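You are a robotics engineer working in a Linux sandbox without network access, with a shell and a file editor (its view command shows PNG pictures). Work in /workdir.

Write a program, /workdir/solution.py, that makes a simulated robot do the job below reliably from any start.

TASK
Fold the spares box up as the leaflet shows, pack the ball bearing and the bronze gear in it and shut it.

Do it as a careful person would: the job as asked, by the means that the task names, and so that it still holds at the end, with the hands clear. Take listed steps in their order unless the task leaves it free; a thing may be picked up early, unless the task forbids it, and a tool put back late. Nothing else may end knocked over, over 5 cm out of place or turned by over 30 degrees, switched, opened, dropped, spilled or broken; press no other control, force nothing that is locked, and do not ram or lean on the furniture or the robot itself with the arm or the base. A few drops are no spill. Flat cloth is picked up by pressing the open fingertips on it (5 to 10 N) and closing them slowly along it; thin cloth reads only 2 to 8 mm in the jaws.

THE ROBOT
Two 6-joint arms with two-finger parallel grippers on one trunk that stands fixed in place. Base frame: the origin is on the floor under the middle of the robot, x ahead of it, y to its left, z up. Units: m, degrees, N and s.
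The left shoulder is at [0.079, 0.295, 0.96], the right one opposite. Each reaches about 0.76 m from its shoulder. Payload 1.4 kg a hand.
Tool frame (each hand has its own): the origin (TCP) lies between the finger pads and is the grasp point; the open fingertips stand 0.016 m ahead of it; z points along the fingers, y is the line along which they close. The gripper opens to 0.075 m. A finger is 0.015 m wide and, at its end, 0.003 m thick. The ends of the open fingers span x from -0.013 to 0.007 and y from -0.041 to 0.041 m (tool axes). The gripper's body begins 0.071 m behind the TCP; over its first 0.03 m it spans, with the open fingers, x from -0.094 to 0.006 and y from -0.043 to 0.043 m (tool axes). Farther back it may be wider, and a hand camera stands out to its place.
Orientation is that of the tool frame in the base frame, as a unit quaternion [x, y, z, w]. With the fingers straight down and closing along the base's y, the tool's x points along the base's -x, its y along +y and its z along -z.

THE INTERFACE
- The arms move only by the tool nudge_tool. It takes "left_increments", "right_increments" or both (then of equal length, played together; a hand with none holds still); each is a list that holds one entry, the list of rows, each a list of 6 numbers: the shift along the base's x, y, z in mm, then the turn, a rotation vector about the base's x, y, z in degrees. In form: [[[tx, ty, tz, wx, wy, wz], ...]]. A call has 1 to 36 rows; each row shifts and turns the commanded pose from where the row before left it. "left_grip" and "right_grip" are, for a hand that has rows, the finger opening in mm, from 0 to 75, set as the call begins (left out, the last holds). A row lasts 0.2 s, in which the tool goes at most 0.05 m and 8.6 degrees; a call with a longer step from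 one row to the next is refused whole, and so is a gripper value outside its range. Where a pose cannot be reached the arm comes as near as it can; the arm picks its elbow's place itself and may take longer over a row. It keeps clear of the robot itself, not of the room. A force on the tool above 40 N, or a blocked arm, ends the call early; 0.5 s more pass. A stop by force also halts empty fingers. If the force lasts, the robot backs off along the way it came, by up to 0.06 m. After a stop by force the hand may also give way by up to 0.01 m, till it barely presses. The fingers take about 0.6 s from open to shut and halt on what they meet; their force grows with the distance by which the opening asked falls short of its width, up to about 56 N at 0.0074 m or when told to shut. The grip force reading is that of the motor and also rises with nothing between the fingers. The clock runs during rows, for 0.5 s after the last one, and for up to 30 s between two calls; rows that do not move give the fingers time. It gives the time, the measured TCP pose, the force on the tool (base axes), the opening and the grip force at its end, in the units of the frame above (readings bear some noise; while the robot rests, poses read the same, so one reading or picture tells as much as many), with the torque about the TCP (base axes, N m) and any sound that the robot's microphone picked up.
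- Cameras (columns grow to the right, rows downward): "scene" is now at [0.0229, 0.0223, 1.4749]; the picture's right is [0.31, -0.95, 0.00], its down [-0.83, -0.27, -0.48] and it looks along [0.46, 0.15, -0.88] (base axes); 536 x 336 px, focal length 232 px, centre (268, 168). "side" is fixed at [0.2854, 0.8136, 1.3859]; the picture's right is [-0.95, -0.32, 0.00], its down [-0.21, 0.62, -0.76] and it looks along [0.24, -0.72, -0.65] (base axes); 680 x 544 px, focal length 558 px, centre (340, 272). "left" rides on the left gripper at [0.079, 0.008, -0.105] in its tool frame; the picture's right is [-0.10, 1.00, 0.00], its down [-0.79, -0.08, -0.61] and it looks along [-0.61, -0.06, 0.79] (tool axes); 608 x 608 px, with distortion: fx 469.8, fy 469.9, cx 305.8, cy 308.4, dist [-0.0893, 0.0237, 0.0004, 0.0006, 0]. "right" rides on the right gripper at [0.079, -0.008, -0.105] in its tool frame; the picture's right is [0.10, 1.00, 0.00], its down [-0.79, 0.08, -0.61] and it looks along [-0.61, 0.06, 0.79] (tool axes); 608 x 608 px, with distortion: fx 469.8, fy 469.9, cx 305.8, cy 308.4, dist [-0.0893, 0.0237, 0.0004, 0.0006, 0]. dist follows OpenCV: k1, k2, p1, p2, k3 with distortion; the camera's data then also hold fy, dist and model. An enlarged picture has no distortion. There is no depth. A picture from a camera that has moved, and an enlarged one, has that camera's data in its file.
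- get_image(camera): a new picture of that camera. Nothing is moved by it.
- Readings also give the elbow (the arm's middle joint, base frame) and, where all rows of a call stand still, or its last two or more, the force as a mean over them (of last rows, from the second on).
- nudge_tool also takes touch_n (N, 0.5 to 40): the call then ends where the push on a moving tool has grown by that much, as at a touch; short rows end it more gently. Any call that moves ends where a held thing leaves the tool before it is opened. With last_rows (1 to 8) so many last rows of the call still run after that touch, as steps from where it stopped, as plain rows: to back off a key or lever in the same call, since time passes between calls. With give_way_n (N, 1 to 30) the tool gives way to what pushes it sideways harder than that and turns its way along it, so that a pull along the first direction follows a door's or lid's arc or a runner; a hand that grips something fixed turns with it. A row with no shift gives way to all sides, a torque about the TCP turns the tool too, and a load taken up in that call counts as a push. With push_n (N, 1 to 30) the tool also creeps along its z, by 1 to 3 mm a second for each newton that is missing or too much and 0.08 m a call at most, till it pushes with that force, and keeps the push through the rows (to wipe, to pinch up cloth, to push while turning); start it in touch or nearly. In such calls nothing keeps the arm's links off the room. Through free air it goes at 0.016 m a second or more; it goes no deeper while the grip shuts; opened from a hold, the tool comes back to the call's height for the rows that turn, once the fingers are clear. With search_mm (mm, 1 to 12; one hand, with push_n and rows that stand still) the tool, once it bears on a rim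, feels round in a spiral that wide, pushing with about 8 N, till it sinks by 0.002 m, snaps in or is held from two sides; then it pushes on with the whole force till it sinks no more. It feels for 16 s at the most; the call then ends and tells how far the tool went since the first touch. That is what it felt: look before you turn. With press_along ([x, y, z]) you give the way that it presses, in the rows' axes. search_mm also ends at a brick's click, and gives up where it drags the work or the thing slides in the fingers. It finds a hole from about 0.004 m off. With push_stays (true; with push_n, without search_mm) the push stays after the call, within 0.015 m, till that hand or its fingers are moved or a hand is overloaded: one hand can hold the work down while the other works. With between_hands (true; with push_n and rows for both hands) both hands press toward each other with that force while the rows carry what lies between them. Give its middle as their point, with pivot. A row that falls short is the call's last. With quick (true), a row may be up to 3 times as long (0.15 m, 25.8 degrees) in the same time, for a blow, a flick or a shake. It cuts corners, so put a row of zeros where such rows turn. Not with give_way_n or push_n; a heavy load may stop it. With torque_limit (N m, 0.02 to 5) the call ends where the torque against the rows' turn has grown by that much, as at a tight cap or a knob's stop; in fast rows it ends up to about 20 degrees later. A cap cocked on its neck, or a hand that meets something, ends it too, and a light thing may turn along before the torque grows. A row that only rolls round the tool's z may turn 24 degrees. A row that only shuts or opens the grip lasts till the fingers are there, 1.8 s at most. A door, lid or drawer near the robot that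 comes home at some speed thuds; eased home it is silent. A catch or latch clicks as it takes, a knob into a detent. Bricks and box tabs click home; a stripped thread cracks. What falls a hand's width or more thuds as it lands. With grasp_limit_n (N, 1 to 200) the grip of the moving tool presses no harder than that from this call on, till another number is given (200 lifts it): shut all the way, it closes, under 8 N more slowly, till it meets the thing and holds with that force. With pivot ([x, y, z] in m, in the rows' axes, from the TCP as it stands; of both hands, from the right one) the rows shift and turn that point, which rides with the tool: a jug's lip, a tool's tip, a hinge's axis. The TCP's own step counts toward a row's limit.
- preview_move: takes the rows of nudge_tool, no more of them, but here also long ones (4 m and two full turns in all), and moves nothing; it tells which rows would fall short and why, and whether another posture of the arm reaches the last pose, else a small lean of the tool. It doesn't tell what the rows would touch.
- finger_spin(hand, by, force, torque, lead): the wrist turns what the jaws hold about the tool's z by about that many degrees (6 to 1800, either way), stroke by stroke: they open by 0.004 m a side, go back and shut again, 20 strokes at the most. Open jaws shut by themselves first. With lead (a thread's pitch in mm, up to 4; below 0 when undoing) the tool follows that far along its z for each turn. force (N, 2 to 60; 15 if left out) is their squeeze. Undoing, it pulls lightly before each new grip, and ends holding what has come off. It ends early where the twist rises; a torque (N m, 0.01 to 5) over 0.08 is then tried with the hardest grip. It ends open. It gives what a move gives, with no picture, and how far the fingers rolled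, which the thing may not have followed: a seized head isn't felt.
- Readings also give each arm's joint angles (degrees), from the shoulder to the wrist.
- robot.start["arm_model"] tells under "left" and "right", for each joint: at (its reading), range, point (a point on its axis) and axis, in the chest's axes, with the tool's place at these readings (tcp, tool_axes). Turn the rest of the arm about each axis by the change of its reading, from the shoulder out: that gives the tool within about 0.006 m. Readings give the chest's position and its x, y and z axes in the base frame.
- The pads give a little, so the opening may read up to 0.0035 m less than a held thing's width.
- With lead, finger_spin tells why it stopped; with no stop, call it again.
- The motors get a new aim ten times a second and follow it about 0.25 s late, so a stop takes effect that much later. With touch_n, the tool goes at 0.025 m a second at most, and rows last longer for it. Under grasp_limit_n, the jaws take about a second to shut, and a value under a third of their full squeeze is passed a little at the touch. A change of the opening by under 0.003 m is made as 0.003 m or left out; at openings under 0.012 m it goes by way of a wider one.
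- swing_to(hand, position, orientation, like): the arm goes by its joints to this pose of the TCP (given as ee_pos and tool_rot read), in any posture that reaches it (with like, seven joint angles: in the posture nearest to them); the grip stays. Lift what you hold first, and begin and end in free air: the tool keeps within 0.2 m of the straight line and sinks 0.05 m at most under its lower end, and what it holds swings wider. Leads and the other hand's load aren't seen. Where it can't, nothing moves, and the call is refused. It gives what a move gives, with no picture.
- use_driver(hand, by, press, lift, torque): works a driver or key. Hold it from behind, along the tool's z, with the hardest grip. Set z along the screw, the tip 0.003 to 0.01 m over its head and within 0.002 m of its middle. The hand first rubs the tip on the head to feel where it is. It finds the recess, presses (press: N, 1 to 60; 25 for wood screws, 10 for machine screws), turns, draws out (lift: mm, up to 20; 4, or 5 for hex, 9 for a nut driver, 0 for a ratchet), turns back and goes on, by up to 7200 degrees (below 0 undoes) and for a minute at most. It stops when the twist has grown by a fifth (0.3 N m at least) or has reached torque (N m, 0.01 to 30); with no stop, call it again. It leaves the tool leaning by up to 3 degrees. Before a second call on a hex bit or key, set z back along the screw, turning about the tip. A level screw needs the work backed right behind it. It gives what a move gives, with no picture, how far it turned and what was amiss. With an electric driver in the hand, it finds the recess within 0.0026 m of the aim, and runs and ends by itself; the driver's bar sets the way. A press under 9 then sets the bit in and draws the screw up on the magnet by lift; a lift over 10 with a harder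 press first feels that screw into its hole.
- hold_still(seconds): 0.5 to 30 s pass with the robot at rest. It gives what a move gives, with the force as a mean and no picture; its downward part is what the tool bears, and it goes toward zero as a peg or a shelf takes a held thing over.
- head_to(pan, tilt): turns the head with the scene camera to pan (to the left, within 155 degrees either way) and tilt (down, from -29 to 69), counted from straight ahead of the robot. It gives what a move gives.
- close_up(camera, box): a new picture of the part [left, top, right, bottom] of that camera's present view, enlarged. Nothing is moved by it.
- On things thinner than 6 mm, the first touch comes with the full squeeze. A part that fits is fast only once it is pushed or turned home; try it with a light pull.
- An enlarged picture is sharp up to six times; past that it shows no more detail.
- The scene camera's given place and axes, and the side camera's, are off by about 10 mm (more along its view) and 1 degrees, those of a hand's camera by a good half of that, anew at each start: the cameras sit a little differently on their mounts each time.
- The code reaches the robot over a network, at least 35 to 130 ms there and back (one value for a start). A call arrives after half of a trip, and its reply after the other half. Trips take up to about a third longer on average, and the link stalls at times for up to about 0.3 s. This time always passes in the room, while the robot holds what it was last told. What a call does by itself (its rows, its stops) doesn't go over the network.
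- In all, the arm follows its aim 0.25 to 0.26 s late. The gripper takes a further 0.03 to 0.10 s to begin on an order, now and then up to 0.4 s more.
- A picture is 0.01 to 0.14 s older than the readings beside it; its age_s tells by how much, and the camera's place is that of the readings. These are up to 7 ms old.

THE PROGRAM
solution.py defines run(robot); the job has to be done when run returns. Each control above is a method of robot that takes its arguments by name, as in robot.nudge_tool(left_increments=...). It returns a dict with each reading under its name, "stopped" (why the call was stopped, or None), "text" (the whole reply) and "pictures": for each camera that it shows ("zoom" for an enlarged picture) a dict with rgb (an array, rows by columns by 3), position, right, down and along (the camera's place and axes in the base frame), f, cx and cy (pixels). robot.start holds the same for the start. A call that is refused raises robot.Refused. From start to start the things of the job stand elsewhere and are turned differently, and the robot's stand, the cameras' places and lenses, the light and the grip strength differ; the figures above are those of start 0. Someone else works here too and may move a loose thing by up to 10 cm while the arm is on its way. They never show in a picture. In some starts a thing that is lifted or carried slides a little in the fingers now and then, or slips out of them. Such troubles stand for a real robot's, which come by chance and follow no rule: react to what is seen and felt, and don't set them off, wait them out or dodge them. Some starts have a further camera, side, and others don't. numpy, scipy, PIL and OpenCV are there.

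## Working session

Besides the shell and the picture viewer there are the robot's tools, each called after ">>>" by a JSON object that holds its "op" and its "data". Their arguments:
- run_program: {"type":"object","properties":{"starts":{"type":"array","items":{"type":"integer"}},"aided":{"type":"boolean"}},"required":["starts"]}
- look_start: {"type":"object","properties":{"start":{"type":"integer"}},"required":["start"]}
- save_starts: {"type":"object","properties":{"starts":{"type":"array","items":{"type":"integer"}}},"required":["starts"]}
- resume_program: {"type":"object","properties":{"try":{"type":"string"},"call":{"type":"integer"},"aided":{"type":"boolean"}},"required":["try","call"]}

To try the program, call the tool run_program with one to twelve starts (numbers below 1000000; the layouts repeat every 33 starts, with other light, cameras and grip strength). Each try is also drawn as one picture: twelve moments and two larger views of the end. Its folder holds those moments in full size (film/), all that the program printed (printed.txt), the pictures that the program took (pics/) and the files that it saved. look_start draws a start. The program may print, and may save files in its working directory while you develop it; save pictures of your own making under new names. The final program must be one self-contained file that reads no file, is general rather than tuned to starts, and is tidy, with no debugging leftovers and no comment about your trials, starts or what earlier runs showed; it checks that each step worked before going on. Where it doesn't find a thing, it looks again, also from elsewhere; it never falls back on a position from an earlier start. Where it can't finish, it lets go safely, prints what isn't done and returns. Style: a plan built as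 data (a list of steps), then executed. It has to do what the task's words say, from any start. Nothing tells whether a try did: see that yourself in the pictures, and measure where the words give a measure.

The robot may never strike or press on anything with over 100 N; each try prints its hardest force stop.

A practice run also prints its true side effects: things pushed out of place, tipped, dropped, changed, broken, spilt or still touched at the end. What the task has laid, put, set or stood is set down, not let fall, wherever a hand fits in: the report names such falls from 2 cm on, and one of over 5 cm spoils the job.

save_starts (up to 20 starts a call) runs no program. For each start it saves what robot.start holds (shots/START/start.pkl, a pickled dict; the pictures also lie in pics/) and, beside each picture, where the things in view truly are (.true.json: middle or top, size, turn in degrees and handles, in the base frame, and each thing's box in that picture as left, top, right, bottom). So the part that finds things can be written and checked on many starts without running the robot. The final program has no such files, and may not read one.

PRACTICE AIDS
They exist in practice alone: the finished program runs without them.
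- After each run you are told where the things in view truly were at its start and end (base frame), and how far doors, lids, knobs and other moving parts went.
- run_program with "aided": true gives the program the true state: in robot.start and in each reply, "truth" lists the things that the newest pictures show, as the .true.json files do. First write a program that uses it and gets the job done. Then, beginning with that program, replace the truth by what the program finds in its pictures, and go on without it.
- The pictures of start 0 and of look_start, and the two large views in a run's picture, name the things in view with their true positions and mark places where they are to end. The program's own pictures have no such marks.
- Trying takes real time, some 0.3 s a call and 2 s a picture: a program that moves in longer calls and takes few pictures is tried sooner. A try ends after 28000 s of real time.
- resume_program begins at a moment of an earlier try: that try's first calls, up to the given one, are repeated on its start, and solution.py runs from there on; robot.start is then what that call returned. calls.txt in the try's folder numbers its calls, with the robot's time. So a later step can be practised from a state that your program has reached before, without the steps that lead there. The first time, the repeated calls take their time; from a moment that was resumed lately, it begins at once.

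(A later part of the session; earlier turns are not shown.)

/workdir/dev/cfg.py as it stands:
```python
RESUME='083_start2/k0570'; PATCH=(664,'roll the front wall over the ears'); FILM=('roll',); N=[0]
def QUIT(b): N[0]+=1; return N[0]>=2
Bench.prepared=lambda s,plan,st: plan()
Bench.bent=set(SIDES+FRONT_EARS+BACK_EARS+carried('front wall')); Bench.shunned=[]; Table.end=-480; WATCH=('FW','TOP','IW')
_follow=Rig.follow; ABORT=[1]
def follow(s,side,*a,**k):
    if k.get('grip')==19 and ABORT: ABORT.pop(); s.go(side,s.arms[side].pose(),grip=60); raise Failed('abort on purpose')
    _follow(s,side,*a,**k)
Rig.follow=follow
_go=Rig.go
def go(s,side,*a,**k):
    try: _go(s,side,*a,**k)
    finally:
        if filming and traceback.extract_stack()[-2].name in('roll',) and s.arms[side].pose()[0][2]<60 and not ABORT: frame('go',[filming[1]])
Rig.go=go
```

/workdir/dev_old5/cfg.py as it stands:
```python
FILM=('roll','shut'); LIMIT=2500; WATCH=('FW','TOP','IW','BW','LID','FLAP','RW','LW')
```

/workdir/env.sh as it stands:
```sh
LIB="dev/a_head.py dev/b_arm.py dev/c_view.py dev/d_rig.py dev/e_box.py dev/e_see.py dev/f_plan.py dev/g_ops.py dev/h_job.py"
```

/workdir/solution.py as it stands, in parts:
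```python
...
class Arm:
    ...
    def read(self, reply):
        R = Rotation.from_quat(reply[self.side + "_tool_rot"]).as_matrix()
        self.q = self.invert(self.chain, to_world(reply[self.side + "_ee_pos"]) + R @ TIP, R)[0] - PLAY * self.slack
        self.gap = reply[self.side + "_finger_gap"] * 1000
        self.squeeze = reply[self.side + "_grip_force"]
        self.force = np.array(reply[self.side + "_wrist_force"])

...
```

```bash
cd /workdir; echo "FILM=('roll','shut'); LIMIT=2400; WATCH=('FW','TOP','IW','BW','LID','FLAP','RW','LW')" > dev/cfg.py; . ./env.sh; ./mk.sh $LIB dev/x_dbg.py dev/driver.py dev/cfg.py; ls shots; (for n in 5 9 12 16; do python3 fake.py $n > /tmp/fake$n.txt 2>&1 & done; wait); cat /tmp/fake{5,9,12,16}.txt | cut -c1-420; nproc
```

```text
0
1
10
11
12
13
14
15
16
17
18
19
2
3
4
5
6
7
8
9
START 5 [457.7 323.2   0. ] 24 {'ball bearing': array([619., -11.,   0.]), 'bronze gear': array([ 511., -240.,    0.])}
take_ball_be:0.69R take_bronze_:1.23R 
 [place 0.91 (415 35 24) 3s] slide:1.28L pinch_LS:0.94L pinch_LS:0.94L fold_LS_150_:0.91R 
 [place 1.17 (400 35 25) 0s] slide:1.28L pinch_RS:1.17L pinch_RS:1.17L fold_RS_154_:1.02L pinch_IW:0.78R fold_ear:1.08R fold_ear:0.81R 
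 [place 1.08 (400 -35 -25) 4s] slide:1.28L fold_ear:1.08L 
 [place 0.89 (400 35 25) 2s] slide:1.28L fold_ear:0.89L fold_RS_97_1:1.14L fold_LS_97_1:0.87R 
 [place 1.09 (400 -35 -25) 2s] slide:1.28L roll:1.09R 
 [place 1.17 (482 -140 25) 0s] slide:1.28R pinch_RW:1.17L pinch_RW:1.17L fold_RW_160_:1.02L pinch_LW:1.08L pinch_LW:1.08L fold_LW_160_:0.86R pinch_FLAP:0.94R pinch_FLAP:0.94R pinch_FLAP:0.94R fold_FLAP_11:1.02L 
 [place 1.00 (445 -35 -12) 24s] slide:1.28R lift_lid:1.00L take_ball_be:1.30R take_bronze_:1.08R shut:1.17L 
sim 1383 s, calls 560, cpu 98
START 9 [548.7 196.8   0. ] 155 {'ball bearing': array([ 542., -206.,    0.]), 'bronze gear': array([ 522., -433.,    0.])}
take_ball_be:1.15R 
 [place 0.94 (415 35 155) 5s] slide:1.15L pinch_RS:0.94R pinch_RS:0.94R fold_RS_150_:1.02L 
 [place 1.17 (400 -35 155) 0s] slide:1.28L pinch_LS:1.17R pinch_LS:1.17R fold_LS_154_:1.02R pinch_IW:0.78L fold_ear:0.82L fold_ear:1.08L fold_ear:0.89R 
 [place 1.08 (400 35 205) 4s] slide:1.28L fold_ear:1.08R fold_RS_97_1:1.02R fold_LS_97_1:1.02L roll:1.09L 
 [place 1.08 (482 140 155) 0s] slide:1.28L pinch_RW:1.08R pinch_RW:1.08R fold_RW_160_:1.02L pinch_LW:1.17R pinch_LW:1.17R fold_LW_160_:0.87R pinch_FLAP:0.94L pinch_FLAP:0.94L pinch_FLAP:0.94L fold_FLAP_11:1.02R 
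 [place 1.00 (445 105 192) 51s] slide:1.28L lift_lid:1.00R take_ball_be:0.80R 
 [place 0.49 (445 35 218) 8s] slide:1.21L 
 [place 0.49 (475 35 192) 8s] take_bronze_:0.48R 
 [place 1.17 (415 35 192) 2s] slide:1.28R shut:1.17R 
sim 1363 s, calls 548, cpu 129
START 12 [424.7 -10.3   0. ] -168 {'ball bearing': array([ 323., -324.,    0.]), 'bronze gear': array([ 415., -341.,    0.])}
take_ball_be:1.33R take_bronze_:1.33R 
 [place 0.87 (415 70 192) 6s] slide:1.28L pinch_RS:0.89L pinch_RS:0.89L fold_RS_150_:0.87R 
 [place 1.17 (400 35 205) 0s] slide:1.28L pinch_LS:1.17L pinch_LS:1.17L fold_LS_154_:0.87L pinch_IW:0.78L fold_ear:0.96L fold_ear:0.80L 
 [place 0.89 (400 -35 155) 3s] slide:1.28L fold_ear:0.89R 
 [place 1.08 (400 35 205) 3s] slide:1.28L fold_ear:1.08R fold_RS_97_1:1.02R fold_LS_97_1:0.90L roll:1.02L 
 [place 1.08 (482 140 155) 0s] slide:1.28L pinch_RW:1.08R pinch_RW:1.08R fold_RW_160_:1.02L pinch_LW:1.17R pinch_LW:1.17R fold_LW_160_:0.87R pinch_FLAP:0.94L pinch_FLAP:0.94L pinch_FLAP:0.94L fold_FLAP_11:1.18R 
 [place 1.00 (475 35 192) 63s] slide:1.25L lift_lid:1.00R take_ball_be:1.04R take_bronze_:0.85R shut:1.05R 
sim 1367 s, calls 551, cpu 129
START 16 [382.1  89.8   0. ] -13 {'ball bearing': array([ 323., -349.,    0.]), 'bronze gear': array([ 363., -254.,    0.])}
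take_ball_be:1.33R take_bronze_:1.33R 
 [place 0.92 (415 -70 -13) 6s] slide:1.18L pinch_LS:0.92R pinch_LS:0.92R fold_LS_150_:1.02L 
 [place 1.17 (400 -35 -25) 0s] slide:1.28L pinch_RS:1.17R pinch_RS:1.17R fold_RS_154_:1.01R pinch_IW:0.78R fold_ear:0.81R fold_ear:0.96R fold_ear:1.08L 
 [place 0.89 (400 35 25) 3s] slide:1.28L fold_ear:0.89L fold_RS_97_1:1.02L fold_LS_97_1:1.02R 
 [place 0.96 (400 -35 -25) 2s] slide:1.28L roll:0.96R 
 [place 1.17 (482 -140 25) 0s] slide:1.28R pinch_RW:1.17L pinch_RW:1.17L fold_RW_160_:0.96L pinch_LW:1.08L pinch_LW:1.08L fold_LW_160_:0.81R pinch_FLAP:0.94R pinch_FLAP:0.94R pinch_FLAP:0.94R fold_FLAP_11:1.18L 
 [place 1.00 (445 -35 -12) 19s] slide:1.28R lift_lid:1.00L take_ball_be:1.30R take_bronze_:1.08R shut:1.17L 
sim 1356 s, calls 551, cpu 92
2
```

```bash
cd /workdir; cat dev/cfg.py; wc -l solution.py dev/*.py; python3 -c "import ast;ast.parse(open('solution.py').read())"; tail -20 solution.py
```

```text
FILM=('roll','shut'); LIMIT=2400; WATCH=('FW','TOP','IW','BW','LID','FLAP','RW','LW')
  2427 solution.py
    89 dev/a_head.py
   223 dev/b_arm.py
    71 dev/base.py
   126 dev/c_view.py
     1 dev/cfg.py
   204 dev/d_rig.py
   124 dev/driver.py
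    17 dev/e1.py
    11 dev/e2.py
    16 dev/e3.py
    19 dev/e4.py
    12 dev/e5.py
    15 dev/e6.py
    22 dev/e7.py
   124 dev/e_box.py
   196 dev/e_see.py
    16 dev/f1.py
    17 dev/f2.py
    27 dev/f3.py
    20 dev/f4.py
    24 dev/f5.py
    40 dev/f6.py
    14 dev/f7.py
    28 dev/f8.py
   126 dev/f_plan.py
    27 dev/g1.py
    12 dev/g2.py
    25 dev/g3.py
    26 dev/g4.py
    13 dev/g5.py
   724 dev/g_ops.py
    62 dev/h1.py
    47 dev/h10.py
    30 dev/h11.py
    23 dev/h12.py
    31 dev/h13.py
    23 dev/h14.py
    55 dev/h2.py
     8 dev/h3.py
    54 dev/h4.py
    72 dev/h5.py
    67 dev/h6.py
    76 dev/h7.py
    13 dev/h8.py
    32 dev/h9.py
   388 dev/h_job.py
    25 dev/k1.py
    28 dev/p1.py
    57 dev/vis0.py
   102 dev/x_dbg.py
  6029 total
        (bench,k),spy=load('/workdir/runs/'+RESUME+'.pkl',robot); bench.rig.robot=spy; bench.rig.reply=robot.start
        bench.station=next((s for s in(FLAT,TRAY,LID,SHUT) if bench.station and s[0]==bench.station[0] and len(s[2])==len(bench.station[2])),None)
        if PATCH:
            call,k=PATCH; spy.n=call; d=pickle.load(open('/workdir/runs/%s/v%04d.pkl'%(RESUME.split('/')[0],call),'rb')); bench.box=Box(*d[3]); bench.things=d[5]
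            bench.rig.note(robot.start)
            for a in bench.rig.arms.values(): a.exact=False
            bench.park()
    else: bench,k=Bench(Rig(Spy(robot))),0
    plan=build_plan(bench)
    if isinstance(k,str): k=[s.title for s in plan].index(k)
    try:
        for step in plan[k:]:
            if STOP and STOP in step.title: break
            if not step.done(): keep(bench,step.title)
            if not execute(bench,step) and step.needed: break
        else: log('ALL DONE')
    except Quit: log('QUIT')
    except Exception: log(traceback.format_exc()[-1200:])
    keep(bench,step.title); snap(bench,'end'); log(stamp(bench),bench.rig.robot.state()); log('wall',time.strftime('%X'))
FILM=('roll','shut'); LIMIT=2400; WATCH=('FW','TOP','IW','BW','LID','FLAP','RW','LW')
```

>>> {"op": "run_program", "data": {"starts": [5,9,12,16], "aided": true}}

```text
start 5: the program ran to its end; ended at 148 s after 88 calls; force stops 0; side effects: none; picture: runs/093_start5/film.png
truly, at the start (base frame, m): spares box middle [0.458, 0.323, 0.741], turned 24.0 degrees; ball bearing middle [0.619, -0.011, 0.749], turned -121.0 degrees; spares box inside top [0.457, 0.325, 0.743], turned 24.0 degrees; bronze gear middle [0.511, -0.24, 0.748], turned 47.0 degrees; spares box left side middle [0.367, 0.282, 0.741], turned to 0.0 degrees (shut 90.0, open 0.0); spares box left back ear middle [0.327, 0.372, 0.741], turned to 0.0 degrees (shut 90.0, open 0.0); spares box left front ear middle [0.409, 0.19, 0.741], turned to -0.0 degrees (shut 90.0, open 0.0); spares box left lid wing middle [0.296, 0.465, 0.741], turned to 0.0 degrees (shut 90.0, open 0.0); spares box back wall middle [0.417, 0.414, 0.741], turned to -0.0 degrees (shut 90.0, open 0.0);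 spares box front wall middle [0.499, 0.233, 0.741], turned to -0.0 degrees (shut 90.0, open 0.0); spares box wall top middle [0.509, 0.209, 0.741], turned to -0.0 degrees (shut 90.0, open 0.0); spares box lid middle [0.378, 0.499, 0.741], turned to -0.0 degrees (shut 90.0, open 0.0); spares box inner wall middle [0.52, 0.186, 0.741], turned to 0.0 degrees (shut 90.0, open 0.0); spares box right side middle [0.548, 0.364, 0.741], turned to -0.0 degrees (shut 90.0, open 0.0); spares box right back ear middle [0.507, 0.454, 0.741], turned to 0.0 degrees (shut 90.0, open 0.0); spares box lid flap middle [0.341, 0.581, 0.741], turned to 0.0 degrees (shut 90.0, open 0.0)
truly, at the end (base frame, m): spares box middle [0.458, 0.323, 0.741], turned 24.0 degrees; ball bearing middle [0.619, -0.011, 0.749], turned -121.0 degrees; spares box inside top [0.457, 0.325, 0.743], turned 24.0 degrees; bronze gear middle [0.511, -0.24, 0.748], turned 47.0 degrees; spares box left back ear middle [0.327, 0.372, 0.741], turned to 0.0 degrees (shut 90.0, open 0.0); spares box left side middle [0.367, 0.282, 0.741], turned to 0.0 degrees (shut 90.0, open 0.0); spares box left lid wing middle [0.296, 0.465, 0.741], turned to 0.0 degrees (shut 90.0, open 0.0); spares box back wall middle [0.417, 0.414, 0.741], turned to -0.0 degrees (shut 90.0, open 0.0); spares box lid middle [0.378, 0.499, 0.741], turned to -0.0 degrees (shut 90.0, open 0.0); spares box left front ear middle [0.409, 0.19, 0.741], turned to -0.0 degrees (shut 90.0, open 0.0); spares box lid flap middle [0.341, 0.581, 0.741], turned to 0.0 degrees (shut 90.0, open 0.0); spares box front wall middle [0.499, 0.233, 0.741], turned to -0.0 degrees (shut 90.0, open 0.0); spares box right back ear middle [0.507, 0.454, 0.741],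 turned to 0.0 degrees (shut 90.0, open 0.0); spares box wall top middle [0.509, 0.209, 0.741], turned to -0.0 degrees (shut 90.0, open 0.0); spares box right lid wing middle [0.458, 0.539, 0.741], turned to 0.0 degrees (shut 90.0, open 0.0); spares box right side middle [0.548, 0.364, 0.741], turned to -0.0 degrees (shut 90.0, open 0.0)
truly, parts that move: spares box left side turns from 90 (shut) to 0 (open) degrees: 0 at the start, 0 to 0 on the way, 0 at the end; spares box left back ear turns from 90 (shut) to 0 (open) degrees: 0 at the start, 0 to 0 on the way, 0 at the end; spares box left front ear turns from 90 (shut) to 0 (open) degrees: -0 at the start, -0 to -0 on the way, -0 at the end; spares box left lid wing turns from 90 (shut) to 0 (open) degrees: 0 at the start, 0 to 0 on the way, 0 at the end; spares box back wall turns from 90 (shut) to 0 (open) degrees: -0 at the start, -0 to -0 on the way, -0 at the end; spares box front wall turns from 90 (shut) to 0 (open) degrees: -0 at the start, -0 to -0 on the way, -0 at the end; spares box wall top turns from 90 (shut) to 0 (open) degrees: -0 at the start, -0 to -0 on the way, -0 at the end; spares box lid turns from 90 (shut) to 0 (open) degrees: -0 at the start, -0 to -0 on the way, -0 at the end

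start 9: the program ran to its end; ended at 2414 s after 1085 calls; force stops 0; side effects: none; picture: runs/093_start9/film.png
truly, at the start (base frame, m): spares box middle [0.549, 0.197, 0.741], turned 155.0 degrees; ball bearing middle [0.542, -0.206, 0.749], turned -13.0 degrees; spares box inside top [0.548, 0.195, 0.743], turned 155.0 degrees; bronze gear middle [0.522, -0.433, 0.748], turned 104.0 degrees; priming bung middle [0.48, 0.505, 0.756], turned -90.0 degrees; spares box right front ear middle [0.503, 0.331, 0.741], turned to -0.0 degrees (shut 90.0, open 0.0); black thumb nut middle [0.545, 0.473, 0.747], turned -90.0 degrees; black thumb nut middle [0.545, 0.535, 0.747], turned -90.0 degrees; spares box right side middle [0.459, 0.239, 0.741], turned to 0.0 degrees (shut 90.0, open 0.0); pump cover middle [0.53, 0.65, 0.748], turned -90.0 degrees; pump vane middle [0.615, 0.468, 0.758], turned 0.0 degrees; spares box right back ear middle [0.417, 0.15, 0.741], turned to 0.0 degrees (shut 90.0, open 0.0); pump vane middle [0.615, 0.51, 0.758], turned 0.0 degrees; pump vane middle [0.615, 0.552, 0.758], turned 0.0 degrees; spares box wall top middle [0.602, 0.31, 0.741], turned to -0.0 degrees (shut 90.0, open 0.0); spares box front wall middle [0.591, 0.286, 0.741], turned to -0.0 degrees (shut 90.0, open 0.0)
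truly, at the end (base frame, m): spares box middle [0.476, 0.123, 0.742], turned -167.0 degrees; ball bearing middle [0.459, -0.374, 0.749], turned 18.0 degrees; spares box inside top [0.476, 0.121, 0.743], turned -167.0 degrees; bronze gear middle [0.522, -0.433, 0.748], turned 104.0 degrees; spares box right front ear middle [0.412, 0.183, 0.764], turned to 89.6 degrees (shut 90.0, open 0.0); spares box wall top middle [0.459, 0.194, 0.787], turned to 89.3 degrees (shut 90.0, open 0.0); spares box front wall middle [0.458, 0.197, 0.764], turned to 89.3 degrees (shut 90.0, open 0.0); spares box inner wall middle [0.46, 0.191, 0.764], turned to 89.8 degrees (shut 90.0, open 0.0); priming bung middle [0.48, 0.505, 0.756], turned -90.0 degrees; spares box right side middle [0.401, 0.105, 0.764], turned to 89.3 degrees (shut 90.0, open 0.0); spares box right lid wing middle [0.454, -0.084, 0.758], turned to 99.4 degrees (shut 90.0, open 0.0); black thumb nut middle [0.545, 0.473, 0.747], turned -90.0 degrees; spares box lid flap middle [0.54, -0.147, 0.755], turned to 46.8 degrees (shut 90.0, open 0.0); black thumb nut middle [0.545, 0.535, 0.747], turned -90.0 degrees; spares box left side middle [0.551, 0.141, 0.764], turned to 89.1 degrees (shut 90.0, open 0.0); spares box right back ear middle [0.443, 0.041, 0.764], turned to 93.0 degrees (shut 90.0, open 0.0)
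truly, parts that move: spares box right front ear turns from 90 (shut) to 0 (open) degrees: -0 at the start, -23.3 to 159.6 on the way, 89.6 at the end; spares box right side turns from 90 (shut) to 0 (open) degrees: 0 at the start, 0 to 144.5 on the way, 89.3 at the end; spares box right back ear turns from 90 (shut) to 0 (open) degrees: 0 at the start, -23.2 to 157.9 on the way, 93 at the end; spares box wall top turns from 90 (shut) to 0 (open) degrees: -0 at the start, -0.9 to 97.4 on the way, 89.3 at the end; spares box front wall turns from 90 (shut) to 0 (open) degrees: -0 at the start, -0.5 to 89.9 on the way, 89.3 at the end; spares box lid flap turns from 90 (shut) to 0 (open) degrees: 0 at the start, 0 to 83.5 on the way, 46.8 at the end; spares box right lid wing turns from 90 (shut) to 0 (open) degrees: 0 at the start, 0 to 167.8 on the way, 99.4 at the end; spares box back wall turns from 90 (shut) to 0 (open) degrees: -0 at the start, -1.4 to 1.7 on the way, -0 at the end

start 12: the program ran to its end; ended at 1682 s after 873 calls; force stops 0; side effects: none; picture: runs/093_start12/film.png
truly, at the start (base frame, m): spares box middle [0.425, -0.01, 0.741], turned -168.0 degrees; ball bearing middle [0.323, -0.324, 0.749], turned 27.0 degrees; spares box inside top [0.425, -0.012, 0.743], turned -168.0 degrees; bronze gear middle [0.415, -0.341, 0.748], turned -15.0 degrees; spares box right lid wing middle [0.38, -0.221, 0.741], turned to 0.0 degrees (shut 90.0, open 0.0); spares box lid flap middle [0.486, -0.286, 0.741], turned to 0.0 degrees (shut 90.0, open 0.0); spares box lid middle [0.466, -0.199, 0.741], turned to 0.0 degrees (shut 90.0, open 0.0); priming bung middle [0.33, 0.555, 0.756], turned -90.0 degrees; spares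 box right back ear middle [0.349, -0.128, 0.741], turned to 0.0 degrees (shut 90.0, open 0.0); black thumb nut middle [0.395, 0.523, 0.747], turned -90.0 degrees; spares box back wall middle [0.446, -0.107, 0.741], turned to -0.0 degrees (shut 90.0, open 0.0); black thumb nut middle [0.395, 0.585, 0.747], turned -90.0 degrees; pump vane middle [0.465, 0.56, 0.758], turned 0.0 degrees; spares box left lid wing middle [0.554, -0.183, 0.741], turned to 0.0 degrees (shut 90.0, open 0.0); spares box right side middle [0.328, -0.032, 0.741], turned to 0.0 degrees (shut 90.0, open 0.0); pump vane middle [0.465, 0.602, 0.758], turned 0.0 degrees
truly, at the end (base frame, m): spares box middle [0.396, -0.037, 0.741], turned -179.0 degrees; ball bearing middle [0.325, -0.434, 0.749], turned 26.0 degrees; spares box inside top [0.396, -0.038, 0.743], turned -179.0 degrees; bronze gear middle [0.407, -0.415, 0.748], turned -15.0 degrees; spares box right lid wing middle [0.31, -0.234, 0.742], turned to 0.0 degrees (shut 90.0, open 0.0); spares box lid flap middle [0.401, -0.319, 0.742], turned to 0.0 degrees (shut 90.0, open 0.0); spares box lid middle [0.399, -0.23, 0.742], turned to -0.5 degrees (shut 90.0, open 0.0); spares box right back ear middle [0.346, -0.108, 0.764], turned to 95.1 degrees (shut 90.0, open 0.0); priming bung middle [0.33, 0.555, 0.756], turned -90.0 degrees; spares box back wall middle [0.398, -0.136, 0.742], turned to 0.4 degrees (shut 90.0, open 0.0); spares box left lid wing middle [0.489, -0.231, 0.742], turned to 0.0 degrees (shut 90.0, open 0.0); spares box wall top middle [0.394, 0.069, 0.78], turned to 33.8 degrees (shut 90.0, open 0.0); spares box left back ear middle [0.449, -0.106, 0.765], turned to 95.8 degrees (shut 90.0, open 0.0); spares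 box inner wall middle [0.395, 0.048, 0.79], turned to 78.5 degrees (shut 90.0, open 0.0); spares box right front ear middle [0.347, 0.036, 0.764], turned to 89.4 degrees (shut 90.0, open 0.0); spares box front wall middle [0.395, 0.054, 0.759], turned to 50.4 degrees (shut 90.0, open 0.0)
truly, parts that move: spares box right lid wing turns from 90 (shut) to 0 (open) degrees: 0 at the start, 0 to 0.1 on the way, 0 at the end; spares box lid flap turns from 90 (shut) to 0 (open) degrees: 0 at the start, 0 to 0 on the way, 0 at the end; spares box lid turns from 90 (shut) to 0 (open) degrees: 0 at the start, -0.7 to 0.2 on the way, -0.5 at the end; spares box right back ear turns from 90 (shut) to 0 (open) degrees: 0 at the start, -69.9 to 159.7 on the way, 95.1 at the end; spares box back wall turns from 90 (shut) to 0 (open) degrees: -0 at the start, -1.4 to 0.7 on the way, 0.4 at the end; spares box left lid wing turns from 90 (shut) to 0 (open) degrees: 0 at the start, 0 to 0 on the way, 0 at the end; spares box right side turns from 90 (shut) to 0 (open) degrees: 0 at the start, 0 to 158.2 on the way, 90.7 at the end; spares box inner wall turns from 90 (shut) to 0 (open) degrees: 0 at the start, 0 to 136.3 on the way, 78.5 at the end
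Trouble: a move was stopped: stopped in row 4 (right hand): the held thing left the tool; the commanded pose is now the measured one

start 16: the program ran to its end; ended at 1754 s after 860 calls; force stops 0; side effects: none; picture: runs/093_start16/film.png
truly, at the start (base frame, m): spares box middle [0.382, 0.09, 0.741], turned -13.0 degrees; ball bearing middle [0.323, -0.349, 0.749], turned -17.0 degrees; spares box inside top [0.382, 0.091, 0.743], turned -13.0 degrees; bronze gear middle [0.363, -0.254, 0.748], turned 116.0 degrees; black thumb nut middle [0.345, 0.473, 0.747], turned -90.0 degrees; priming bung middle [0.28, 0.505, 0.756], turned -90.0 degrees; spares box left lid wing middle [0.339, 0.301, 0.741], turned to 0.0 degrees (shut 90.0, open 0.0); pump vane middle [0.415, 0.468, 0.758], turned 0.0 degrees; black thumb nut middle [0.345, 0.535, 0.747], turned -90.0 degrees; pump vane middle [0.415, 0.51, 0.758], turned 0.0 degrees; spares box lid flap middle [0.446, 0.365, 0.741], turned to 0.0 degrees (shut 90.0, open 0.0); pump vane middle [0.415, 0.552, 0.758], turned 0.0 degrees; spares box lid middle [0.426, 0.278, 0.741], turned to 0.0 degrees (shut 90.0, open 0.0); pump vane middle [0.49, 0.468, 0.758], turned 0.0 degrees; spares box left back ear middle [0.308, 0.208, 0.741], turned to 0.0 degrees (shut 90.0, open 0.0); pump vane middle [0.49, 0.51, 0.758], turned 0.0 degrees
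truly, at the end (base frame, m): spares box middle [0.374, -0.028, 0.741], turned -50.0 degrees; ball bearing middle [0.339, -0.423, 0.749], turned -17.0 degrees; spares box inside top [0.375, -0.027, 0.743], turned -50.0 degrees; bronze gear middle [0.419, -0.385, 0.748], turned 116.0 degrees; black thumb nut middle [0.345, 0.473, 0.747], turned -90.0 degrees; priming bung middle [0.28, 0.505, 0.756], turned -90.0 degrees; pump vane middle [0.415, 0.468, 0.758], turned 0.0 degrees; spares box wall top middle [0.294, -0.095, 0.781], turned to 34.0 degrees (shut 90.0, open 0.0); spares box right front ear middle [0.349, -0.114, 0.766], turned to 89.0 degrees (shut 90.0, open 0.0); black thumb nut middle [0.345, 0.535, 0.747], turned -90.0 degrees; spares box inner wall middle [0.31, -0.082, 0.79], turned to 78.5 degrees (shut 90.0, open 0.0); pump vane middle [0.415, 0.51, 0.758], turned 0.0 degrees; spares box front wall middle [0.304, -0.086, 0.759], turned to 52.4 degrees (shut 90.0, open 0.0); pump vane middle [0.49, 0.468, 0.758], turned 0.0 degrees; pump vane middle [0.415, 0.552, 0.758], turned 0.0 degrees; spares box left lid wing middle [0.467, 0.166, 0.742], turned to 0.2 degrees (shut 90.0, open 0.0)
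truly, parts that move: spares box left lid wing turns from 90 (shut) to 0 (open) degrees: 0 at the start, 0 to 0.5 on the way, 0.2 at the end; spares box lid flap turns from 90 (shut) to 0 (open) degrees: 0 at the start, 0 to 0 on the way, -0 at the end; spares box lid turns from 90 (shut) to 0 (open) degrees: 0 at the start, -0.6 to 0.6 on the way, -0.3 at the end; spares box left back ear turns from 90 (shut) to 0 (open) degrees: 0 at the start, -53.8 to 162.5 on the way, 96.8 at the end; spares box back wall turns from 90 (shut) to 0 (open) degrees: -0 at the start, -0.9 to 2.3 on the way, 0.2 at the end; spares box left side turns from 90 (shut) to 0 (open) degrees: 0 at the start, 0 to 153 on the way, 90.5 at the end; spares box left front ear turns from 90 (shut) to 0 (open) degrees: -0 at the start, -53.8 to 156.6 on the way, 93.7 at the end; spares box front wall turns from 90 (shut) to 0 (open) degrees: -0 at the start, -2.1 to 90.7 on the way, 52.4 at the end
```

```bash
cd /workdir; ls runs | tail -5
```

```text
092_start2
093_start12
093_start16
093_start5
093_start9
```

```bash
cd /workdir; grep -v "^     f0" runs/093_start5/log.txt | cut -c1-260 | head -80; cat runs/093_start5/printed.txt | tail
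```

```text
wall 15:50:15
   0    0 w   0 == find the box and the parts
   4    4 w   7    box (490 317 25) d(32.4 -6.3 0.2) ag 0.00 head True
   8   10 w  14    things gear [ 542. -246.    0.] d[31. -6.  0.] ring [652. -18.   0.] d[33. -7.  0.]
   9   12 w  16 == sight the blank with both hands
  43   67 w  81    box (490 317 25) d(32.3 -6.5 0.2) ag 0.49 1.1s
  43   67 w  81    sightings [(1, True), (1, False)] front 332
  66  108 w 129    box (490 317 25) d(32.8 -6.5 0.2) ag 0.49 1.0s
  66  108 w 129    sightings [(4, True), (2, False)] front 332
  87  148 w 173    box (490 317 25) d(32.8 -6.5 0.2) ag 0.49 1.0s
  87  148 w 173    sightings [(7, True), (3, False)] front 332
  87  148 w 173 NOT DONE sight the blank with both hands
  88  148 w 174 box [458, 323, 1] 24.0
wall 15:53:09
```

```bash
cd /workdir; grep -v "^     f0" runs/093_start12/log.txt | cut -c1-240
```

```text
wall 15:50:12
   0    0 w   0 == find the box and the parts
   4    5 w   7    box (434 -6 192) d(9.1 4.5 -0.9) ag 0.00 head True
   7   11 w  12    things ring [ 327. -316.    0.] d[4. 8. 0.] gear [ 419. -334.    0.] d[4. 7. 0.]
   8   13 w  14 == sight the blank with both hands
  34   59 w  72    box (434 -6 192) d(9.2 4.5 -0.9) ag 0.59 0.2s
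  34   59 w  72    sightings [(3, True), (3, True)] front 262
  34   59 w  72 == put the ball bearing aside
  34   59 w  72   > act  1.33 R hd  45 lean  0 az-180 
  34   59 w  72   > take ball bearing 1.33 R hd  45 lean  0 az-180 
   ## STOPPED stopped in row 4 (right hand): the held thing left the tool; the commanded pose is now the measured one
  41   70 w  84    TROUBLE a move was stopped: stopped in row 4 (right hand): the held thing left the tool; the commanded pose is now the measured one [('take', 1797)]
  53   89 w 106    things ring [ 328. -316.    0.] d[5. 8. 0.] gear [ 419. -334.    0.] d[4. 7. 0.]
  54   89 w 107    box (434 -6 192) d(9.2 4.5 -0.9) ag 0.59 0.2s
  54   89 w 108   > act  1.29 R hd  75 lean  0 az-180 
  54   89 w 108   > take ball bearing 1.29 R hd  75 lean  0 az-180 
  77  129 w 151    things ring [ 327. -425.    0.] d[2. 9. 0.] gear [ 419. -334.    0.] d[4. 7. 0.]
  78  129 w 152    box (434 -6 192) d(9.2 4.5 -0.9) ag 0.59 0.2s
  78  129 w 152 == put the bronze gear aside
  78  129 w 152   > act  1.33 R hd  15 lean  0 az-180 
  78  129 w 152   > take bronze gear 1.33 R hd  15 lean  0 az-180 
 100  168 w 197    things ring [ 327. -425.    0.] d[2. 9. 0.] gear [ 409. -407.    0.] d[2. 8. 0.]
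 101  168 w 198    box (434 -6 192) d(9.2 4.5 -0.9) ag 0.59 0.2s
 101  168 w 198 == sight the blank in the middle
 101  168 w 203    place 0.87 (415 70 192) 4s
 101  168 w 203   > slide  1.28 L hd  57 lean  0 az-180 
 115  201 w 237    box (421 57 193) d(10.2 4.7 -1.0) ag 0.57 0.2s
 115  201 w 237   > slide  1.28 L hd-107 lean  0 az-180 
 124  224 w 260    box (416 68 193) d(10.6 4.8 -1.0) ag 0.58 0.2s
 125  224 w 263    box (415 68 193) d(9.9 4.6 -0.9) ag 0.58 head True
 187  329 w 369    box (415 68 193) d(9.9 4.6 -0.9) ag 0.59 0.2s
 187  329 w 369    sightings [(10, True), (10, True)] front 262
 187  329 w 369 == fold the near side
 187  329 w 369   > pinch RS 0.94 L hd -74 lean 20 az  37 44
 207  365 w 405    box (415 68 193) d(11.0 4.8 -1.0) RS 13/17 ag 0.59 0.4s
 207  365 w 405   > pinch RS 0.94 L hd -74 lean 20 az  37 44
 225  399 w 442    box (418 68 193) d(10.6 4.6 -1.0) RS 17/20 ag 0.59 0.5s
 225  399 w 444   > fold RS 25 0.87 R hd 126 lean 36 az -90 | hd -15 lean 12 az  90
 253  485 w 546    box (420 69 193) d(11.0 4.7 -1.0) RS 83/85 RBE -7/-8 RFE -9/-8 ag 0.59 0.8s
 253  485 w 548   > fold RS 25 1.02 R hd -44 lean 24 az-120 | hd  -0 lean  0 az-180
 273  557 w 649    box (421 69 193) d(11.0 4.6 -1.0) RS 92/94 RBE -37/-40 RFE -41/-40 ag 0.61 0.8s
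 273  557 w 649 == fold the far side
 273  557 w 650    place 1.17 (400 35 205) 0s
 273  557 w 650   > slide  1.28 L hd -69 lean  2 az  21 
 284  579 w 678    box (400 36 205) d(10.2 4.7 -0.8) RS 90/92 RBE -39/-40 RFE -41/-40 ag 0.58 0.4s
 284  579 w 678   > pinch LS 1.17 L hd -66 lean 23 az-165 52
 304  617 w 721    box (401 36 205) d(10.2 4.9 -0.7) RS 90/92 LS 15/13? RBE -39/-40 RFE -41/-40 ag 0.59 0.7s
 304  617 w 722   > fold LS 25 1.02 L hd  14 lean 24 az  90 | hd -31 lean 12 az-150
 332  700 w 813    box (400 36 205) d(10.3 5.1 -0.9) RS 90/92 LS 90/88 RBE -39/-40 LBE -20/-18? RFE -42/-39 LFE -19/-18 ag 0.61 1.2s
 332  700 w 813 == bend the inner wall
 332  700 w 813   > pinch IW 0.78 L hd  23 lean 17 az -93 38
 350  735 w 847    box (402 34 205) d(10.3 5.1 -1.0) RS 89/92? LS 90/88 RBE -38/-40 LBE -20/-18? RFE -41/-39 LFE -19/-18 IW 6/13 ag 0.61 1.6s
 350  735 w 847 == turn in the left front ear
 350  735 w 848   > fold_ear  0.90 L hd  48 lean 36 az 150 | hd 120 lean  0 az-180
 372  802 w 904    box (402 34 205) d(10.3 5.0 -1.0) RS 89/92? LS 82/80 RBE -38/-39 LBE -19/-18? RFE -41/-39 LFE 94/94 IW 5/13! ag 0.60 1.6s
 372  802 w 904 == turn in the right front ear
 372  802 w 907    place 1.08 (400 -35 155) 2s
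 372  802 w 908   > slide  1.28 L hd -98 lean  1 az 172 
 383  831 w 930    box (400 -33 155) d(9.4 4.6 -1.4) RS 88/90? LS 82/80 RBE -37/-39 LBE -20/-18 RFE -42/-39 LFE 95/94? TOP 6/-1 IW 5/13! ag 0.55 0.9s
 383  831 w 931   > fold_ear  1.08 L hd  58 lean 24 az 120 | hd  -0 lean  0 az-180
 400  887 w 990    box (399 -33 155) d(8.8 5.3 -1.2) RS 79/80? LS 81/80 RBE -37/-39 LBE -20/-18 RFE 99/96 LFE 95/94? TOP 8/-1! IW 5/13! ag 0.56 1.7s
 400  887 w 990 == turn in the left back ear
 400  887 w 991   > fold_ear  0.85 R hd  39 lean 36 az -90 | hd  60 lean  0 az-180
 417  943 w1049    box (399 -33 155) d(8.9 5.2 -1.2) RS 79/80? LS 81/80 RBE -37/-39 LBE 96/96 RFE 99/96 LFE 95/94? TOP 8/0 IW 5/13 ag 0.55 1.7s
 417  943 w1049 == turn in the right back ear
 417  943 w1051    place 0.95 (400 35 205) 1s
 417  943 w1051   > slide  1.28 L hd -82 lean 11 az-172 
 433  977 w1084    box (403 34 205) d(9.9 5.2 -0.7) RS 76/79? LS 81/80 RBE -38/-40 LBE 96/96? RFE 96/96 LFE 94/94 TOP 6/0 IW 4/13! ag 0.51 1.2s
 433  977 w1085   > fold_ear  0.96 R hd -55 lean 36 az-120 | hd  -0 lean  0 az-180
 450 1033 w1150    box (402 33 204) d(10.2 4.5 -0.8) RS 74/77? LS 81/80 RBE 97/96 LBE 97/96? RFE 96/96 LFE 94/93 TOP 6/0 IW 4/13! ag 0.56 2.2s
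 450 1033 w1150 == roll the front wall over the ears
 450 1033 w1150 == set the right side upright
 450 1033 w1151   > fold RS 97 1 0.93 R hd -58 lean 24 az-120 | hd -76 lean 12 az 150
 472 1082 w1203    box (402 33 204) d(10.0 4.7 -0.9) RS 90/92 LS 82/80 RBE 97/96 LBE 97/96? RFE 96/96 LFE 94/93 TOP 5/0 IW 4/13! ag 0.60 1.7s
 472 1082 w1203 == set the left side upright
 472 1082 w1204   > fold LS 97 1 1.02 L hd -42 lean 24 az  90 | hd 120 lean  0 az-180
 492 1131 w1258    box (402 33 204) d(9.8 4.8 -0.8) RS 90/92? LS 90/88 RBE 97/96 LBE 97/96? RFE 96/96 LFE 94/93 TOP 5/0 IW 4/13! ag 0.60 1.7s
 492 1131 w1259   > roll  1.02 L hd  24 lean 16 az 114 | hd -45 lean 12 az-120
 549 1209 w1368    box (403 33 204) d(10.1 4.8 -0.9) RS 90/92 LS 90/88 RBE 97/96 LBE 97/96? RFE 92/90 LFE 92/94 FW 44/45 TOP 65/31! IW 47/78! ag 0.58 2.0s
 549 1209 w1368   > roll  1.02 L hd  24 lean 11 az 114 | hd -45 lean 12 az-120
 603 1286 w1474    box (403 33 204) d(10.4 5.0 -1.0) RS 90/92 LS 91/88 RBE 97/95 LBE 97/96? RFE 91/90 LFE 90/92 FW 51/50 TOP 56/33! IW 66/78! ag 0.62 1.9s
 603 1286 w1474   > roll  1.09 L hd  24 lean 11 az 114 | hd -44 lean 12 az -90
 653 1358 w1585    box (404 33 204) d(10.8 5.4 -1.2) RS 89/92 LS 91/88 RBE 97/95 LBE 97/96? RFE 91/90 LFE 90/94 FW 46/46 TOP 56/33! IW 68/78! ag 0.62 2.4s
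 653 1358 w1585   > roll  0.92 L hd  23 lean 13 az  85 | hd   1 lean 12 az -60
 705 1431 w1697    box (404 33 204) d(10.4 5.0 -1.1) RS 91/92 LS 91/88 RBE 96/95 LBE 97/96? RFE 91/90 LFE 90/92 FW 50/49 TOP 56/34! IW 68/78! ag 0.61 2.6s
 705 1431 w1697   > roll  1.02 L hd  22 lean 13 az  85 | hd -15 lean 12 az -90
 758 1505 w1815    box (405 33 203) d(10.0 5.3 -0.9) RS 91/92? LS 91/88 RBE 96/95 LBE 96/96? RFE 91/90 LFE 90/93 FW 50/48 TOP 56/34! IW 68/78! ag 0.61 2.5s
 758 1505 w1816   > roll  0.71 L hd  22 lean 13 az  84 | hd   1 lean 12 az -60
 809 1577 w1933    box (407 32 203) d(10.2 4.8 -0.9) RS 91/92? LS 91/88 RBE 96/95 LBE 96/96? RFE 91/90 LFE 90/91 FW 50/49 TOP 56/34! IW 68/78! ag 0.62 2.0s
 809 1577 w1936    place 0.92 (400 -35 180) 3s
 809 1577 w1936   > slide  1.28 R hd  98 lean  1 az   8 
 821 1606 w1969    box (406 -31 180) d(9.9 5.2 -1.4) RS 88/90? LS 91/88? RBE 95/95 LBE 96/96 RFE 91/90 LFE 90/91? FW 49/49 TOP 56/34! IW 66/78! ag 0.62 1.0s
 821 1606 w1969   > roll  1.00 L hd  -1 lean 13 az  61 | hd -74 lean 24 az -90
 872 1680 w2088    box (406 -31 180) d(10.3 5.4 -1.4) RS 88/91? LS 91/88? RBE 94/95 LBE 96/96 RFE 93/89 LFE 90/90? FW 51/50 TOP 56/34! IW 66/78! ag 0.66 2.5s
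 872 1680 w2088 NOT DONE roll the front wall over the ears
 873 1680 w2091 box [396, -37, 1] -179.0 RS 91? LS 88? RBE 95 LBE 96 RFE 89 LFE 90? FW 50 TOP 34 IW 78
wall 16:25:03
```

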